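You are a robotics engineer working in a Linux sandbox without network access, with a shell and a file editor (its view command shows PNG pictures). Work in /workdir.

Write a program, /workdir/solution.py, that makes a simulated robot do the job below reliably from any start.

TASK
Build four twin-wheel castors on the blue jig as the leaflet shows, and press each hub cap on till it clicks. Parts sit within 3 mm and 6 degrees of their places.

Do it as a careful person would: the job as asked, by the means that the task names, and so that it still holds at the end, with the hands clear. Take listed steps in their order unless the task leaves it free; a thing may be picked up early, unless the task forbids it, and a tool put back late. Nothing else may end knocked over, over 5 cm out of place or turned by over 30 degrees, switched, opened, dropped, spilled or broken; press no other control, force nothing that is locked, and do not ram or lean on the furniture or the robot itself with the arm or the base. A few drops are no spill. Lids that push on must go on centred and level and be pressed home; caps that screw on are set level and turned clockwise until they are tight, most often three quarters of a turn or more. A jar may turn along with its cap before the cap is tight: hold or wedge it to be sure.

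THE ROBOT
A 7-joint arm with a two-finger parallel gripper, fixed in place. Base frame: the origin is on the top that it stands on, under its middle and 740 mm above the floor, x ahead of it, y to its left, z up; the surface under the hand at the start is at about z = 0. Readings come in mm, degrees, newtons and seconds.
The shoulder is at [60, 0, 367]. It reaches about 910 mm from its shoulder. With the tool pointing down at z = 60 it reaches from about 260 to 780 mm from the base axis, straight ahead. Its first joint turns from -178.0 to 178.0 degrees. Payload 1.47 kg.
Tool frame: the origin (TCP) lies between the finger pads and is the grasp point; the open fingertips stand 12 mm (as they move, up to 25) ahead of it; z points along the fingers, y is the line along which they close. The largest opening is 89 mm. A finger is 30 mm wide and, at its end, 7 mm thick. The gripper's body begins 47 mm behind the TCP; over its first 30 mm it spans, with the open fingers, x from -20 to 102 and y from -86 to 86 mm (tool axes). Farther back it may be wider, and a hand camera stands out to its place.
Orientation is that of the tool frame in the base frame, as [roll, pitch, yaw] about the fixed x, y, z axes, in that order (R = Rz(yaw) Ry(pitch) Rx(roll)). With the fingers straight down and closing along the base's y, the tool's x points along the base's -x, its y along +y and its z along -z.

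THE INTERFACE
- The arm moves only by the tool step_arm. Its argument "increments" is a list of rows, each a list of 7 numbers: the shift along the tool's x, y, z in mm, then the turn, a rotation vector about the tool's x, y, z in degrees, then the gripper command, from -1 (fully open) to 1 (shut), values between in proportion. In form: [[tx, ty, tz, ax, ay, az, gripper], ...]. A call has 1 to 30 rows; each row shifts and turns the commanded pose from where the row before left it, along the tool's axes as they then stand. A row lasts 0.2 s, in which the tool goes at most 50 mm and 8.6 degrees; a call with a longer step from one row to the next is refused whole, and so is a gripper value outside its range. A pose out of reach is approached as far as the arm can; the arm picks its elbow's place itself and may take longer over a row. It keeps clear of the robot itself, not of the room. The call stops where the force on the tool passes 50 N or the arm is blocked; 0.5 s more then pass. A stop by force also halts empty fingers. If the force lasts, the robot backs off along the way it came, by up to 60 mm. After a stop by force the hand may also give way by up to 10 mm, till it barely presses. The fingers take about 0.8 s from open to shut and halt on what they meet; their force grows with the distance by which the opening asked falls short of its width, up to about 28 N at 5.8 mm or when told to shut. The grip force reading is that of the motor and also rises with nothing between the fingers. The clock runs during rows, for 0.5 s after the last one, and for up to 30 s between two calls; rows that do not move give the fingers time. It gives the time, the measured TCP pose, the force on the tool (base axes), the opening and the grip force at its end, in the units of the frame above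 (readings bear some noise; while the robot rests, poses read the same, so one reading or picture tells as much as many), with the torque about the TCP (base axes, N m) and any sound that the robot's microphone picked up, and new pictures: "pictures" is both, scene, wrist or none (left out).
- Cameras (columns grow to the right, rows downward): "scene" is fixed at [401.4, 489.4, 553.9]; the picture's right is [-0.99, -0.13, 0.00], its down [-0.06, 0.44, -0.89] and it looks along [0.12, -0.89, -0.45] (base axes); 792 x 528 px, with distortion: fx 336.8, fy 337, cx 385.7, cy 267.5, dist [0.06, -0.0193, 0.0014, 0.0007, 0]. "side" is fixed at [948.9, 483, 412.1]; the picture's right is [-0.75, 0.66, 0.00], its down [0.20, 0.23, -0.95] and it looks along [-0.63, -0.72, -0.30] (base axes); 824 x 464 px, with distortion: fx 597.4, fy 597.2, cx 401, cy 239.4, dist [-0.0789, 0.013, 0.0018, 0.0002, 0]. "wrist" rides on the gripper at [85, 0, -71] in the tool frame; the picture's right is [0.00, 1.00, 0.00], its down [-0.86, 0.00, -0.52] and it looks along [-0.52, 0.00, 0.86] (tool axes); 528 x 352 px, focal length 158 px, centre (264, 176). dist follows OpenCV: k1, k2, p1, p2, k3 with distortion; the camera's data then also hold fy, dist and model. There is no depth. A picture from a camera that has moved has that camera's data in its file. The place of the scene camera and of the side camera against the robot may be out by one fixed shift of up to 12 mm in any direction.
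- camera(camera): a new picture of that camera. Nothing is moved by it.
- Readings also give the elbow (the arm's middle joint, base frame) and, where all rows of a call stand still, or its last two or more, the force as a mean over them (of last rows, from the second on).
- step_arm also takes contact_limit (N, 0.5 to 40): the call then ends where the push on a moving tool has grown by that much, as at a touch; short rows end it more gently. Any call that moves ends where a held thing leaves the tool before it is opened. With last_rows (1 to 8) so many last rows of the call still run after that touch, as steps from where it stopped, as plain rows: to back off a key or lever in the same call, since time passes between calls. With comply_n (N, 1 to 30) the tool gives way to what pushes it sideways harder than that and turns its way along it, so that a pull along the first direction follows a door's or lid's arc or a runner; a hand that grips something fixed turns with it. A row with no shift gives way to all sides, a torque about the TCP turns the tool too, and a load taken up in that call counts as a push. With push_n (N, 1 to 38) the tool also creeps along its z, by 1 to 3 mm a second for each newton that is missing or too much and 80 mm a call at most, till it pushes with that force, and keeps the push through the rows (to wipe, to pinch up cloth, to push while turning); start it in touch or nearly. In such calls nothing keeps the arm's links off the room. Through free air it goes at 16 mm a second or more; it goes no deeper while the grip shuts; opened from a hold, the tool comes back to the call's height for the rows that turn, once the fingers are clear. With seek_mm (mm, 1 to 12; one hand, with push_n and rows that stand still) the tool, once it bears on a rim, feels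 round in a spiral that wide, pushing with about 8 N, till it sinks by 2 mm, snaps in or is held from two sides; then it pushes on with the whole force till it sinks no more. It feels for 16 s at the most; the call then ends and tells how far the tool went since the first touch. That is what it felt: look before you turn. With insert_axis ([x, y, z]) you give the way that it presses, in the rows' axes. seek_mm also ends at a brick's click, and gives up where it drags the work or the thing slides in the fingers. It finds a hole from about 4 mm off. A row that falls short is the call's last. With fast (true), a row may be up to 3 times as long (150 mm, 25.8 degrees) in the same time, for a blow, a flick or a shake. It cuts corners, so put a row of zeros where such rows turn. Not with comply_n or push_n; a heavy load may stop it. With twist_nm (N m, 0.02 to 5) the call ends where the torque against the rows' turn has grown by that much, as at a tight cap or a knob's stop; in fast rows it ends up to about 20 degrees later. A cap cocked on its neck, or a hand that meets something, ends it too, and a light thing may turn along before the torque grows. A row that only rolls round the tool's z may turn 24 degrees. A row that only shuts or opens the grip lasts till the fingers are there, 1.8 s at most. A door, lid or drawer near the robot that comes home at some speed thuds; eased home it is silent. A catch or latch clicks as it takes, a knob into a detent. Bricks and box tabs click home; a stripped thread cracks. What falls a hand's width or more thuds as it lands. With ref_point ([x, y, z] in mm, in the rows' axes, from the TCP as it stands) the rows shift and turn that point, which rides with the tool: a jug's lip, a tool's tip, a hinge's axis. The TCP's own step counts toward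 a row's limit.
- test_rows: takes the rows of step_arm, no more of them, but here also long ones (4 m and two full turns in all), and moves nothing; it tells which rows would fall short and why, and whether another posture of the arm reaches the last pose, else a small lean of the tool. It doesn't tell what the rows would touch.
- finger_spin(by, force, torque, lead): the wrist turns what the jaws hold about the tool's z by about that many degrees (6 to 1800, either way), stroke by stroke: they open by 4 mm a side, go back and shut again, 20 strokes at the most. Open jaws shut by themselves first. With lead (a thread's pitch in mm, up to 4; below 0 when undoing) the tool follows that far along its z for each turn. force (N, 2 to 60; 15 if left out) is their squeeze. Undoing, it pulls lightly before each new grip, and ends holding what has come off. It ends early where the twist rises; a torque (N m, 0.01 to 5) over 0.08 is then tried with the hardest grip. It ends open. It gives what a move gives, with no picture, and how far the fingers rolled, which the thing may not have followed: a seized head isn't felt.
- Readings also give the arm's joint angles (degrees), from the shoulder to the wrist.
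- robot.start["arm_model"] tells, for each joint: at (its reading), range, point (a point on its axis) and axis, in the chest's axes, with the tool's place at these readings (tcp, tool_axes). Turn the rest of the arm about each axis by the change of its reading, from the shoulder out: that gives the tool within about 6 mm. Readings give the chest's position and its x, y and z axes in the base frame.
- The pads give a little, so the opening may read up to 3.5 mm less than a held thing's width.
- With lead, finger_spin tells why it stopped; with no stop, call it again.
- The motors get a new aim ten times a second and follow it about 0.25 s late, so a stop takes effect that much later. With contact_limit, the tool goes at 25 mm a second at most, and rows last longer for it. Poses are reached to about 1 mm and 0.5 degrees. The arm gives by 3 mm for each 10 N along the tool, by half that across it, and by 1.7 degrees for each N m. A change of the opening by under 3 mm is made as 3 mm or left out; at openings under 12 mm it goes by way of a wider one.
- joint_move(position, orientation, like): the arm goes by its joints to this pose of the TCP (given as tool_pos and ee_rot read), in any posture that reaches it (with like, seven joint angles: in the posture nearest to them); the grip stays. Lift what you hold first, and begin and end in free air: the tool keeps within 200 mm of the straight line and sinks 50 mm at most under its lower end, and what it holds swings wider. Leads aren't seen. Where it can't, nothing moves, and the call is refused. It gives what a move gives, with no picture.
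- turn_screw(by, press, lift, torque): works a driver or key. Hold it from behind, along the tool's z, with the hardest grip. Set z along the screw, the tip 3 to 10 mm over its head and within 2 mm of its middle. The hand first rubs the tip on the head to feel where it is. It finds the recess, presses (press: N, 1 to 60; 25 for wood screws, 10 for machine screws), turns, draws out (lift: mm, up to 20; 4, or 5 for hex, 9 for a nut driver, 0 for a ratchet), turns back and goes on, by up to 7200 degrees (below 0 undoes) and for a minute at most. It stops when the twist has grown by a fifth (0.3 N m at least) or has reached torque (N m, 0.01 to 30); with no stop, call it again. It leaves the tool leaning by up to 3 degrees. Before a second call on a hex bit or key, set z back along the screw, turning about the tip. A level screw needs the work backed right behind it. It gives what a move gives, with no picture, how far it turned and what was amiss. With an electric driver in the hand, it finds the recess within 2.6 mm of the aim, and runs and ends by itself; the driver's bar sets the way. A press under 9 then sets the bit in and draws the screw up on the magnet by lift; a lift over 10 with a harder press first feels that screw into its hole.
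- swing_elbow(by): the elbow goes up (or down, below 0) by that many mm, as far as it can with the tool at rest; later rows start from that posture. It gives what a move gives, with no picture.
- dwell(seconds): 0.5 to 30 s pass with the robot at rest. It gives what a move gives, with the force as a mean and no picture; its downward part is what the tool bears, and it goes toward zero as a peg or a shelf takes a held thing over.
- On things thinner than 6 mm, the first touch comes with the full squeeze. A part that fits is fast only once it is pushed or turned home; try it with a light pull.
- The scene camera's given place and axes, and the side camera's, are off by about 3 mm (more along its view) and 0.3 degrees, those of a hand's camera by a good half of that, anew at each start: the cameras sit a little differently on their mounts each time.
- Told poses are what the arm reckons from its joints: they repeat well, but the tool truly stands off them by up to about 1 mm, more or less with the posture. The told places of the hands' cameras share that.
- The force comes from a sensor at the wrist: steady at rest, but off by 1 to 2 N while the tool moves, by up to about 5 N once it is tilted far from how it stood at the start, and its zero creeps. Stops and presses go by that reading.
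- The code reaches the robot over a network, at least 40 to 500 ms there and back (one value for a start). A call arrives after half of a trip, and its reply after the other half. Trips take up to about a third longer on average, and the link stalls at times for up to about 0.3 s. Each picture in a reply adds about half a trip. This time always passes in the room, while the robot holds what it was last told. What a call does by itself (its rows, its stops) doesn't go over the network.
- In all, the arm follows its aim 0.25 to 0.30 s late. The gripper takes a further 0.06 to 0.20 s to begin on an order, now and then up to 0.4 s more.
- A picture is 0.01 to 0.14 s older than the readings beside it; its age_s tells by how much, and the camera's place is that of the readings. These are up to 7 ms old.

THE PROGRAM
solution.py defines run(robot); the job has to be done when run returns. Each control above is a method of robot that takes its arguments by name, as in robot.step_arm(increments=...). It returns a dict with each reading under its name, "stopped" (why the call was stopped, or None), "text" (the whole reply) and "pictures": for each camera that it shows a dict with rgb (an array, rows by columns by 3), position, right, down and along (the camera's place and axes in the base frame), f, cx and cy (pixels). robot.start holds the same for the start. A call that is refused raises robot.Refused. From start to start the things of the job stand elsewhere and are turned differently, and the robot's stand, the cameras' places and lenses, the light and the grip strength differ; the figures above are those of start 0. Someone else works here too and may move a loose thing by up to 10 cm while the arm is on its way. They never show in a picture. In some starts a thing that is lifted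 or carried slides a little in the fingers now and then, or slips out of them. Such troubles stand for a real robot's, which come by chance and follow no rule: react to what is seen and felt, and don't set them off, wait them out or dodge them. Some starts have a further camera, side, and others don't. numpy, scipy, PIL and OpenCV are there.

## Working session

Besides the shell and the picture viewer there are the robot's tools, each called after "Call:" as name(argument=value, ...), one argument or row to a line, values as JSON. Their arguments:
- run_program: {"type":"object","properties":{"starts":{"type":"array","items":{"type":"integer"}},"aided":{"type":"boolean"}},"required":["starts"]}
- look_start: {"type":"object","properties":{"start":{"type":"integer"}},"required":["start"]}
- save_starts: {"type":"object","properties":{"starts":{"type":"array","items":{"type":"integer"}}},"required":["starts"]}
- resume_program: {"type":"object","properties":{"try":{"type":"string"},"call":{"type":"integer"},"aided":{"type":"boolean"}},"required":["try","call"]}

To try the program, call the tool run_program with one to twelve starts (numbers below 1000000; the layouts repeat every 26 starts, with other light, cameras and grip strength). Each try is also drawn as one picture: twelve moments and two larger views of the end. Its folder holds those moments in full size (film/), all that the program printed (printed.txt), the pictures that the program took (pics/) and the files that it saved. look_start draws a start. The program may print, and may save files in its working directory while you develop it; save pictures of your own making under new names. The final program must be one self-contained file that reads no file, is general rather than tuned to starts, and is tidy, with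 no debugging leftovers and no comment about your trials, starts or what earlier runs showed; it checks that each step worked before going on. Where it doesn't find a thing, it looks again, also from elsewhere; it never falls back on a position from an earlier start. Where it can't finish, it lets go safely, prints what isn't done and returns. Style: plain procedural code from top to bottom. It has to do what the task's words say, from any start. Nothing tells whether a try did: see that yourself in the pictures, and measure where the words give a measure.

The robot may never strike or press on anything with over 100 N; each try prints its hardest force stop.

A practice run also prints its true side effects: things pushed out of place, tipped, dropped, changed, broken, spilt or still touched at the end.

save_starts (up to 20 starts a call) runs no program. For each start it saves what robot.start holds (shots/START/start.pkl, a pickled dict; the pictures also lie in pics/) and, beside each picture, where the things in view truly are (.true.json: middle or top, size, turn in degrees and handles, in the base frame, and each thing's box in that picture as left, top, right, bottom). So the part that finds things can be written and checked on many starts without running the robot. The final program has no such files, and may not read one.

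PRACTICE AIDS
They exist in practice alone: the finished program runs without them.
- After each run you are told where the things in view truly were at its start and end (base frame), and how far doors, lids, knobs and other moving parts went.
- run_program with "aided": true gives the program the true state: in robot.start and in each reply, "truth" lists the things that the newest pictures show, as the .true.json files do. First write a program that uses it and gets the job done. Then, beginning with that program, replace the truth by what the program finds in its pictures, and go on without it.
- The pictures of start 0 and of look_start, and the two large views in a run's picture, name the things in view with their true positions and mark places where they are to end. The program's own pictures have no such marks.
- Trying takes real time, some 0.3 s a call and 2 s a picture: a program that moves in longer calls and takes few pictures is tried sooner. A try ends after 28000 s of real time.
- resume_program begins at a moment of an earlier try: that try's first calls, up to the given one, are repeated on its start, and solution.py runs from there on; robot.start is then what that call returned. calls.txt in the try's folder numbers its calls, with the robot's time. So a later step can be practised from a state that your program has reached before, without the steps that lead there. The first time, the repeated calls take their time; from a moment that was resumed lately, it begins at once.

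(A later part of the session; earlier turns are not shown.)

Call:
run_program(
  starts=[22],
)

```text
start 22: the program ran to its end; ended at 769 s after 550 calls; force stops 0; side effects: castor cap1 is still touched; picture: runs/019_start22/film.png
truly, at the start (base frame, mm): axle pin middle [148.0, 521.0, 39.0], turned -47.0 degrees; orange wheel middle [131.0, 364.0, 14.0], turned -98.0 degrees; orange wheel middle [265.0, 325.0, 17.0], turned -90.0 degrees; castor body middle [345.0, 305.0, 18.0], turned 86.0 degrees; axle pin middle [185.0, -155.0, 39.0], turned -90.0 degrees; orange wheel middle [185.0, 15.0, 17.0], turned -90.0 degrees; orange wheel middle [265.0, 15.0, 17.0], turned -90.0 degrees; castor body middle [362.0, 14.0, 18.0], turned -90.0 degrees; axle pin middle [265.0, 469.0, 39.0], turned -75.0 degrees; orange wheel middle [167.0, 451.0, 17.0], turned -32.0 degrees; orange wheel middle [265.0, 407.0, 17.0], turned -90.0 degrees; castor body middle [353.0, 444.0, 18.0], turned -92.0 degrees; axle pin middle [286.0, -121.0, 39.0], turned -176.0 degrees; orange wheel middle [185.0, -67.0, 17.0], turned -90.0 degrees; orange wheel middle [265.0, -67.0, 17.0], turned -90.0 degrees; castor body middle [362.0, -74.0, 18.0], turned -90.0 degrees
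truly, at the end (base frame, mm): axle pin middle [326.0, 216.0, 51.0], turned -75.0 degrees; orange wheel middle [235.0, 218.0, 66.0], turned -68.0 degrees; orange wheel middle [235.0, 216.0, 33.0], turned -90.0 degrees; castor body middle [219.0, 217.0, 50.0], turned 90.0 degrees; axle pin middle [326.0, 124.0, 51.0], turned -14.0 degrees; orange wheel middle [325.0, 124.0, 33.0], turned -59.0 degrees; orange wheel middle [235.0, 124.0, 33.0], turned -60.0 degrees; castor body middle [219.0, 125.0, 50.0], turned 89.0 degrees; axle pin middle [235.0, 217.0, 51.0], turned -91.0 degrees; orange wheel middle [326.0, 216.0, 66.0], turned -92.0 degrees; orange wheel middle [325.0, 216.0, 33.0], turned -105.0 degrees; castor body middle [341.0, 216.0, 50.0], turned -89.0 degrees; axle pin middle [235.0, 124.0, 51.0], turned -117.0 degrees; orange wheel middle [326.0, 123.0, 66.0], turned -45.0 degrees; orange wheel middle [235.0, 124.0, 66.0], turned -45.0 degrees; castor body middle [342.0, 123.0, 50.0], turned -90.0 degrees
"/workdir/dev/castor.py", line 1294, in add_part
    if kind == "cap" and not press(stack[-1]):
                             ~~~~~^^^^^^^^^^^
  File "/workdir/dev/castor.py", line 1250, in press
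    follow([frame(drift + (0, 0, -1.5)) @ world["aim"]])
    ~~~~~~^^^^^^^^^^^^^^^^^^^^^^^^^^^^^^^^^^^^^^^^^^^^^^
  File "/workdir/dev/castor.py", line 390, in follow
    raise RuntimeError(f"the arm stopped early ({stopped or 'short of its aim'})")
RuntimeError: the arm stopped early (short of its aim)

stacks [5, 5, 4, 4] cpu 35 views 78
```

```bash
cd /workdir/runs/019_start22; cat log.txt | cut -c1-170 | grep -v "^ *File\|~~~" | head -150
```

```text
 117.9 v17 insp cap 0.54 -> cap 0.58 tilt 30.0 [ 20. 380.   9.]
 117.9 v17 STOCK lacking [0, 0, 0, 0] fix [-0.1 -1.1  1.3]
 117.9 v17 PLAN 0 pin [ 285. -121.    9.] cost 20.6 [-2.  0. 10.] [-5.  1. 10.]
 130.6 v18 track pin 0.61 [-0.8  0.4 -0. ] [0. 0. 0.]
 137.3 v18 grip pin 7.9 27.8 [ 0.2  0.1 -0.2] [ 0.5 -0.3 -0.5]
 142.8 v19 held pin [0.58 0.58] [-1.4  0.6  0. ] [-2.   0.6  0.8] [-0.  -0.9  0. ] [ 0.  -0.5 -0. ]
 147.8 v19 feel [-0.6  0.2  0.8] [ 0.2  0.2 -0.1]
 150.5 v20 held pin [0.54 0.53] [-0.5  0.1 -0. ] [ 2.2  0.1 -4. ] [ 0.  -0.1 -0. ] [0.  4.2 0. ]
 151.7 v20 pocket [0.14 0.16] 0.71
 154.8 v20 tap [-0.38  0.17  2.83] F [-3.  -1.6  9. ] c [10.  8. -0.]
 158.3 v20 tap [-0.89  0.14  1.1 ] F [ 0.1 -0.4  0. ] c [ 4. 65. -0.]
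 159.6 v20 seated [-0.89 -0.02 -0.69] [ 0.  -0.2  0.3]
 162.8 v21 check pin 0.57 [-0.5  0.1 -0. ] [0.8 0.3 0. ]
 162.8 v21 PLAN 1 pin [265. 467.   9.] cost 13.6 [-6. -0.  0.] [-6.  0.  0.]
 170.6 v22 track pin 0.6 [-0.6 -0.5 -0. ] [-0.  0.  0.]
 177.1 v22 grip pin 7.9 27.6 [-0.1  0.   0.2] [-0.   0.4 -0.2]
 182.5 v23 held pin [0.56 0.58] [0.2 0.5 0.1] [-1.8  0.6  2.6] [-0.  -0.7 -0. ] [ 0.  -0.3  0. ]
 187.2 v23 feel [-0.   0.3  1. ] [ 0.4 -0.4  0.7]
 189.9 v24 held pin [0.53 0.52] [-0.7 -0.  -0. ] [-0.9  0.  -0.7] [ 0.1 -0.2  0. ] [0.1 3.7 0. ]
 191.1 v24 pocket [ 0.25 -0.05] 0.62
 194.0 v24 tap [-0.26  0.23  0.94] F [ 0.6 -0.9  0.2] c [-48.  47.   0.]
 195.4 v24 seated [ 0.04  0.23 -0.76] [0.  0.  0.5]
 198.7 v25 check pin 0.6 [ 0.2  0.1 -0.1] [-0.3  0.3 -0. ]
 198.7 v25 PLAN 2 pin [ 184. -155.    9.] cost 20.6 [ 6. -1. 10.] [ 5. -1. 10.]
 205.8 v26 track pin 0.58 [-0.3  0.9 -0. ] [0. 0. 0.]
 212.2 v26 grip pin 7.9 27.3 [-0.1  0.   0. ] [-0.3 -0.2  0.3]
 220.1 v27 held pin [0.52 0.55] [-0.6  0.5  0. ] [ 2.5  0.4 -4.8] [-0.1 -0.6  0. ] [-0.1  4.  -0. ]
 225.7 v27 feel [-0.5  0.9  0.8] [-0.3  0.1  0.7]
 228.3 v28 held pin [0.52 0.53] [-0.9  0.4  0. ] [ 2.2  0.3 -4.8] [-0.  -0.5  0. ] [-0.1  3.9 -0. ]
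 229.5 v28 pocket [ 0.01 -0.06] 0.72
 232.5 v28 tap [-0.43 -0.28  2.43] F [-1.4 -0.5  3.7] c [ 5. 14. -0.]
 236.2 v28 tap [-1.19 -1.12  0.83] F [ 0.   0.6 -0.3] c [-1. 21.  0.]
 237.7 v28 seated [-1.03 -1.18 -0.67] [-0.2  0.3  0.4]
 240.9 v29 check pin 0.59 [-0.3 -0.5  0.1] [ 0.3  0.6 -0. ]
 240.9 v29 PLAN 3 pin [148. 520.   9.] cost 13.6 [-5. -0. -0.] [6. 0. 0.]
 248.2 v30 track pin 0.56 [-0.3 -0.9 -0. ] [-0. -0.  0.]
 255.3 v30 grip pin 7.9 27.9 [-0.2  0.   0.1] [-0.2  0.2  0.1]
 263.2 v31 held pin [0.54 0.55] [ 0.   0.6 -0. ] [ 0.8  0.5 -2.1] [-0.1 -0.  -0. ] [-0.1  8.6 -0. ]
 268.2 v31 feel [0.2 0.  0.9] [-0.2  0.1  0.8]
 271.1 v32 held pin [0.54 0.59] [-0.5  0.1 -0. ] [-0.7  0.1 -0.2] [ 0.1 -0.4  0. ] [0.  3.6 0. ]
 272.2 v32 pocket [ 0.23 -0.36] 0.59
 275.2 v32 tap [ 0.04 -0.02  1.22] F [ 0.2 -0.2  0.1] c [-43.  43.   0.]
 276.3 v32 seated [0.06 0.   0.02] [ 0.1  0.  -0.1]
 279.5 v33 check pin 0.64 [ 0.2  0.6 -0.1] [-0.3  0.1 -0. ]
 279.5 v33 PLAN 0 wheel [264.  14.   9.] cost 24.3 [-4.  1. 10.] [-5.  1. 10.]
 285.0 v34 track wheel 0.81 [ 0.1 -0.1  0. ] [0. 0. 0.]
 291.8 v34 grip wheel 50.4 27.9 [ 0.4 -0.2 -0.3] [ 0.5  0.3 -0.4]
 297.4 v35 held wheel [0.74 0.75] [0.2 0.5 0.1] [-0.8  0.4  1.1] [ 0.  -0.1 -0. ] [ 0.1 -0.9 -0. ]
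 306.2 v35 thread wheel [-0.3  0.4  1.1] [0.9 0.5 1.1] True 
 310.0 v36 check wheel 0.75 [-1.1 -0.5  0.5] [-0.1  0.9 -0. ]
 310.0 v36 PLAN 1 wheel [265. 323.   9.] cost 16.2 [-13.   0.  -0.] [-6.  0.  0.]
 316.0 v37 track wheel 0.8 [ 0.3  0.4 -0. ] [-0.  0.  0.]
 322.9 v37 grip wheel 48.8 27.8 [0.3 0.4 0.4] [ 0.4 -0.  -0.2]
 326.9 v38 held wheel [0.78 0.75] [-0.1  1.   0. ] [-2.3  0.8  1.9] [ 0.1 -0.2  0. ] [-0.  -1.9  0. ]
 336.2 v38 thread wheel [0.5 0.8 0.7] [-0.1 -0.1  0.8] True 
 339.6 v39 check wheel 0.74 [-0.6  0.9  0.2] [-0.5  1.2 -0. ]
 339.6 v39 PLAN 2 wheel [184.  14.   9.] cost 45.6 [-6.  3. 30.] [ 5. -3. 30.]
 346.0 v40 track wheel 0.8 [ 0.1 -0.1  0. ] [-0.  0.  0.]
 352.9 v40 grip wheel 50.4 27.5 [0.2 0.7 0.6] [-0.  -0.3  0.5]
 359.4 v41 held wheel [0.73 0.73] [-0.2  0.8  0. ] [-0.4  0.8  0.3] [-0.  -0.7  0. ] [-0.  -0.9  0. ]
 368.6 v41 thread wheel [0.1 0.3 1. ] [0.1 0.4 1.1] True 
 372.0 v42 check wheel 0.75 [-0.8 -0.5  0.6] [-0.1  0.9 -0. ]
 372.0 v42 PLAN 3 wheel [265. 405.   9.] cost 16.2 [-3.  0.  0.] [6. 0. 0.]
 378.2 v43 track wheel 0.82 [-0.1  0.2 -0. ] [-0. -0.  0.]
 385.0 v43 grip wheel 50.4 27.3 [0.3 0.  0.5] [ 0.2 -0.1  0.5]
 392.9 v44 held wheel [0.74 0.73] [-0.1  0.7 -0. ] [-2.   0.4  1.5] [ 0.  -0.5  0. ] [-0.  -1.8 -0. ]
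 402.1 v44 thread wheel [ 0.6 -0.4  1.2] [ 0.  -0.3  1.2] True 
 405.5 v45 check wheel 0.73 [-0.4 -0.5  0.4] [-0.7  0.5 -0. ]
 405.5 v45 PLAN 0 body [345.  14.   9.] cost 23.7 [-23.  -4.  -9.] [124.   8.   6.]
 412.8 v46 track body 0.67 [ 0.1 -0.1  0. ] [ 0.  -0.   0.8]
 419.1 v46 grip body 45.5 27.4 [ 0.1 -0.1  0.1] [-0.4  0.1  0.5]
 430.9 v47 held body [0.48 0.49] [ 0.4 -0.6  0. ] [ 0.2 -0.7  0.3] [ 0.  -0.3 -0.4] [ 0.  -0.6 -0.2]
 438.9 v47 thread body [0.7 0.2 0.3] [-0.1 -0.1  1.9] True 
 442.1 v48 check body 0.58 [ 1.  -0.2  0.2] [ 0.6 -0.3 -1.1]
 442.1 v48 PLAN 1 body [360. 301.   9.] cost 15.1 [70. -0. -0.] [69.  0.  0.]
 449.1 v49 track body 0.68 [ 0.5  0.8 -0. ] [-0.   0.   0.6]
 456.1 v49 grip body 45.1 27.7 [0.  0.  0.1] [ 0.4 -0.4  0.5]
 460.6 v50 held body [0.45 0.45] [ 0.5 -0.5  0.1] [ 0.5 -0.5  0.3] [-0.   0.2  0.3] [ 0.  -0.7 -0.3]
 468.7 v50 thread body [-0.1  0.4  0.5] [-0.4 -0.1  1.7] True 
 471.9 v51 check body 0.55 [0.5 0.2 0.1] [-0.4  0.3  0.7]
 471.9 v51 PLAN 2 body [345. -73.   9.] cost 13.6 [-6. -0. -0.] [-45.   0.   0.]
 480.4 v52 track body 0.7 [ 1.1 -1.2  0. ] [0.  0.  0.3]
 487.4 v52 grip body 45.1 27.6 [ 0.7  0.6 -0.4] [ 0.1  0.1 -0.5]
 494.9 v53 held body [0.48 0.41] [ 0.   0.5 -0. ] [-2.3  0.3  1.6] [-0.1 -0.4  0.3] [ 0.   0.3 -1.3]
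 503.0 v53 thread body [ 1.3 -0.8  0.5] [-0.1  0.1  0.8] True 
 506.1 v54 check body 0.58 [ 0.6 -0.7 -0.1] [-0.5 -0.5 -0.8]
 506.1 v54 PLAN 3 body [337. 443.   9.] cost 15.2 [-81.   0.   0.] [-59.   0.   0.]
 513.9 v55 track body 0.69 [ 0.6 -0.2  0. ] [0.  0.  0.6]
 521.2 v55 grip body 45.1 28.1 [ 0.6 -0.4  0.3] [-0.2  0.9 -0.1]
 528.4 v56 held body [0.5  0.47] [0.4 0.7 0. ] [-2.3  0.3  2.4] [0.  0.6 0.2] [ 0.   0.4 -1.4]
 537.0 v56 thread body [0.4 0.2 1.3] [-0.2 -0.2  1. ] True 
 540.2 v57 check body 0.61 [0.3 0.2 0.2] [-0.  -0.3  0.4]
 540.2 v57 PLAN 0 wheel [264. -67.   9.] cost 24.3 [ 3. -1. 10.] [-5.  1. 10.]
 548.9 v58 track wheel 0.81 [-0.  -0.2  0. ] [0. 0. 0.]
 555.9 v58 grip wheel 48.8 27.8 [-0.2 -0.1 -0.3] [-0.7 -0.  -0.4]
 562.7 v59 held wheel [0.75 0.75] [-0.6  0.9  0. ] [-1.   0.9  0.4] [ 0.  -0.5 -0. ] [ 0.  -0.9 -0. ]
 569.4 v59 thread wheel [0.8 0.3 0.2] [-0.5 -0.4  0.9] True 
 572.6 v60 check wheel 0.77 [0.7 0.2 0.1] [ 0.2  0.4 -0. ]
 572.6 v60 PLAN 1 wheel [133. 362.   6.] cost 22.6 [-82.  -6.  -1.] [-23.   4.   9.]
 579.4 v61 track wheel 0.86 [-0.8 -0.3  0. ] [0.4 0.4 0.1]
 585.6 v61 grip wheel 49.9 27.9 [ 0.  -0.1 -0.6] [-0.  -0.3 -0.1]
 592.1 v62 held wheel [0.77 0.76] [-0.4  0.5 -0.1] [ 0.1  0.5 -0.6] [ 0.  -0.2 -0. ] [ 0.   0.1 -0. ]
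 599.0 v62 thread wheel [-0.1  0.   0.2] [ 0.5 -0.3  0.8] True 
 602.6 v63 check wheel 0.8 [ 0.3 -0.   0.2] [-0.1  0.6 -0. ]
 602.6 v63 PLAN 2 wheel [184. -67.   9.] cost 33.5 [14. -5. 19.] [ 5. -2. 20.]
 608.2 v64 track wheel 0.78 [ 0.2 -0.5  0. ] [0. 0. 0.]
 614.6 v64 grip wheel 48.8 27.8 [ 0.6 -0.1  0.3] [0.2 0.3 0. ]
 621.1 v65 held wheel [0.72 0.72] [-0.7  0.7  0. ] [-1.2  0.7  0.5] [ 0.  -0.4 -0. ] [ 0.  -0.7 -0. ]
 628.1 v65 thread wheel [ 0.3 -0.5  0.4] [-0.1  0.2  0.7] True 
 631.4 v66 check wheel 0.77 [ 0.2 -0.5  0.3] [0.5 0.6 0. ]
 631.4 v66 PLAN 3 wheel [167. 450.   9.] cost 16.3 [-2. -0. -0.] [-24.   0.   0.]
 640.5 v67 track wheel 0.84 [ 0.1  0.2 -0. ] [-0. -0. -0.]
 647.3 v67 grip wheel 49.3 27.9 [-0.2  0.1 -0.1] [-0.6  0.4 -0.2]
 655.1 v68 held wheel [0.77 0.77] [ 0.6  0.5 -0. ] [ 0.9  0.5 -0.2] [-0.  -0.4 -0. ] [-0.  -0.3 -0. ]
 662.0 v68 thread wheel [0.3 0.3 0.4] [-0.2  0.6  1.1] True 
 665.1 v69 check wheel 0.82 [0.2 0.1 0.3] [-0.5  0.3  0. ]
 665.1 v69 PLAN 0 cap [ 295. -167.    9.] cost 30.4 [ 6. -1. 10.] [-5.  1. 10.]
 672.8 v70 track cap 0.49 [ 0.2 -0.6 -0. ] [-0. -0.  0.]
 679.3 v70 grip cap 24.0 28.3 [ 0.4 -0.3  0.6] [-0.2 -0.4  0. ]
 687.3 v71 held cap [0.33 0.41] [0.2 0.2 0. ] [-0.4  0.3  1.3] [ 0.   0.3 -0. ] [-0.   4.1 -0. ]
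 691.8 v71 feel [-0.1  0.4  0.1] [ 0.2 -0.1  0.2]
 694.5 v72 held cap [0.33 0.43] [0.1 0.2 0. ] [-1.3  0.3  1.9] [0.  0.3 0. ] [-0.   2.8 -0. ]
 699.1 v72 thread cap [ 0.3  0.4 -0.2] [ 0.1 -0.7  1.6] True 
 702.3 v73 check cap 0.65 [ 0.5  0.  -0.1] [ 0.1 -0.   0. ]
 709.7 v73 touch [0.2 0.4 0.6] [ 0.  -0.2  0.2] lean 10
 710.7 v73 press [1.6 0.3 0.3] [ 0.1  0.2 -0.9] [-0.9  0.   5.5] 
 711.6 v73 press [ 1.1  0.5 -0. ] [-0.7  0.1 -2.4] [-0.6 -0.5  8.1] 
 712.5 v73 press [ 1.4  0.7 -0.1] [-1.2 -0.2 -3.9] [-0.8 -0.7 11.5] 
 713.4 v73 press [ 1.3  1.2 -0.5] [-1.9 -0.5 -5.4] [-0.5 -1.1 13.9] 
 714.2 v73 press [ 1.1  0.8 -1.2] [-2.6 -1.1 -6.9] [-1.5 -1.2 17. ] snap
 716.4 v73 PLAN 1 cap [362. 514.   9.] cost 21.0 [ 0. -0.  0.] [-6.  0.  0.]
 725.9 v74 track cap 0.5 [ 0.2  1.6 -0. ] [ 0. -0. -0.]
 732.1 v74 grip cap 23.5 27.0 [-0.4  0.1  0. ] [ 0.3  0.5 -0.3]
 738.6 v75 held cap [0.45 0.52] [0.6 0.1 0. ] [-6.8  0.3  8. ] [-0.   0.1  0. ] [ 0.  -6.8 -0. ]
 743.2 v75 feel [0.5 0.5 0.4] [0.1 0.2 1.1]
 745.9 v76 held cap [0.39 0.55] [-0.2  0.2 -0. ] [-4.6  0.3  5.2] [ 0.   0.1 -0. ] [-0.  -1.7 -0. ]
 750.1 v76 thread cap [1.5 0.4 1.4] [ 0.2 -0.2  0.5] True 
 753.1 v77 check cap 0.69 [ 0.6  0.7 -0.1] [ 0. -0.  0.]
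 759.5 v77 touch [0.1 0.4 7.2] [-0.2 -0.1  0.6] lean 0
 760.4 v77 press [0.2 0.6 7.1] [0.  0.2 5.7] [-0.4 -0.1  2.7] 
 761.3 v77 press [0.3 0.7 6.9] [-0.  -0.1  4.2] [-0.7 -0.9  7.9] 
 762.2 v77 press [0.6 0.7 7. ] [-0.2 -0.4  2.7] [-1.5 -1.3 11. ] 
 763.1 v77 press [0.7 1.2 6.9] [-0.5 -0.8  1.2] [-1.6 -1.9 15.7] 
 764.0 v77 press [0.7 1.  6.8] [-0.8 -1.3 -0.3] [-1.3 -1.7 17.5] 
 764.9 v77 press [0.8 1.1 6.7] [-1.1 -1.8 -1.8] [-1.8 -1.7 20.3] 
 765.8 v77 press [0.8 1.5 6.6] [-1.5 -2.3 -3.3] [-2.  -2.6 25.4] 
 766.7 v77 press [1.1 1.5 6.6] [-1.9 -3.1 -4.8] [-2.9 -2.5 28. ] 
 767.6 v77 press [1.  1.3 6.5] [-2.5 -3.8 -6.3] [-2.6 -1.9 31.9] 
 768.5 v77 press [1.1 1.3 6.5] [-2.9 -4.4 -7.8] [-2.8 -1.9 34.6] 
Traceback (most recent call last):
```

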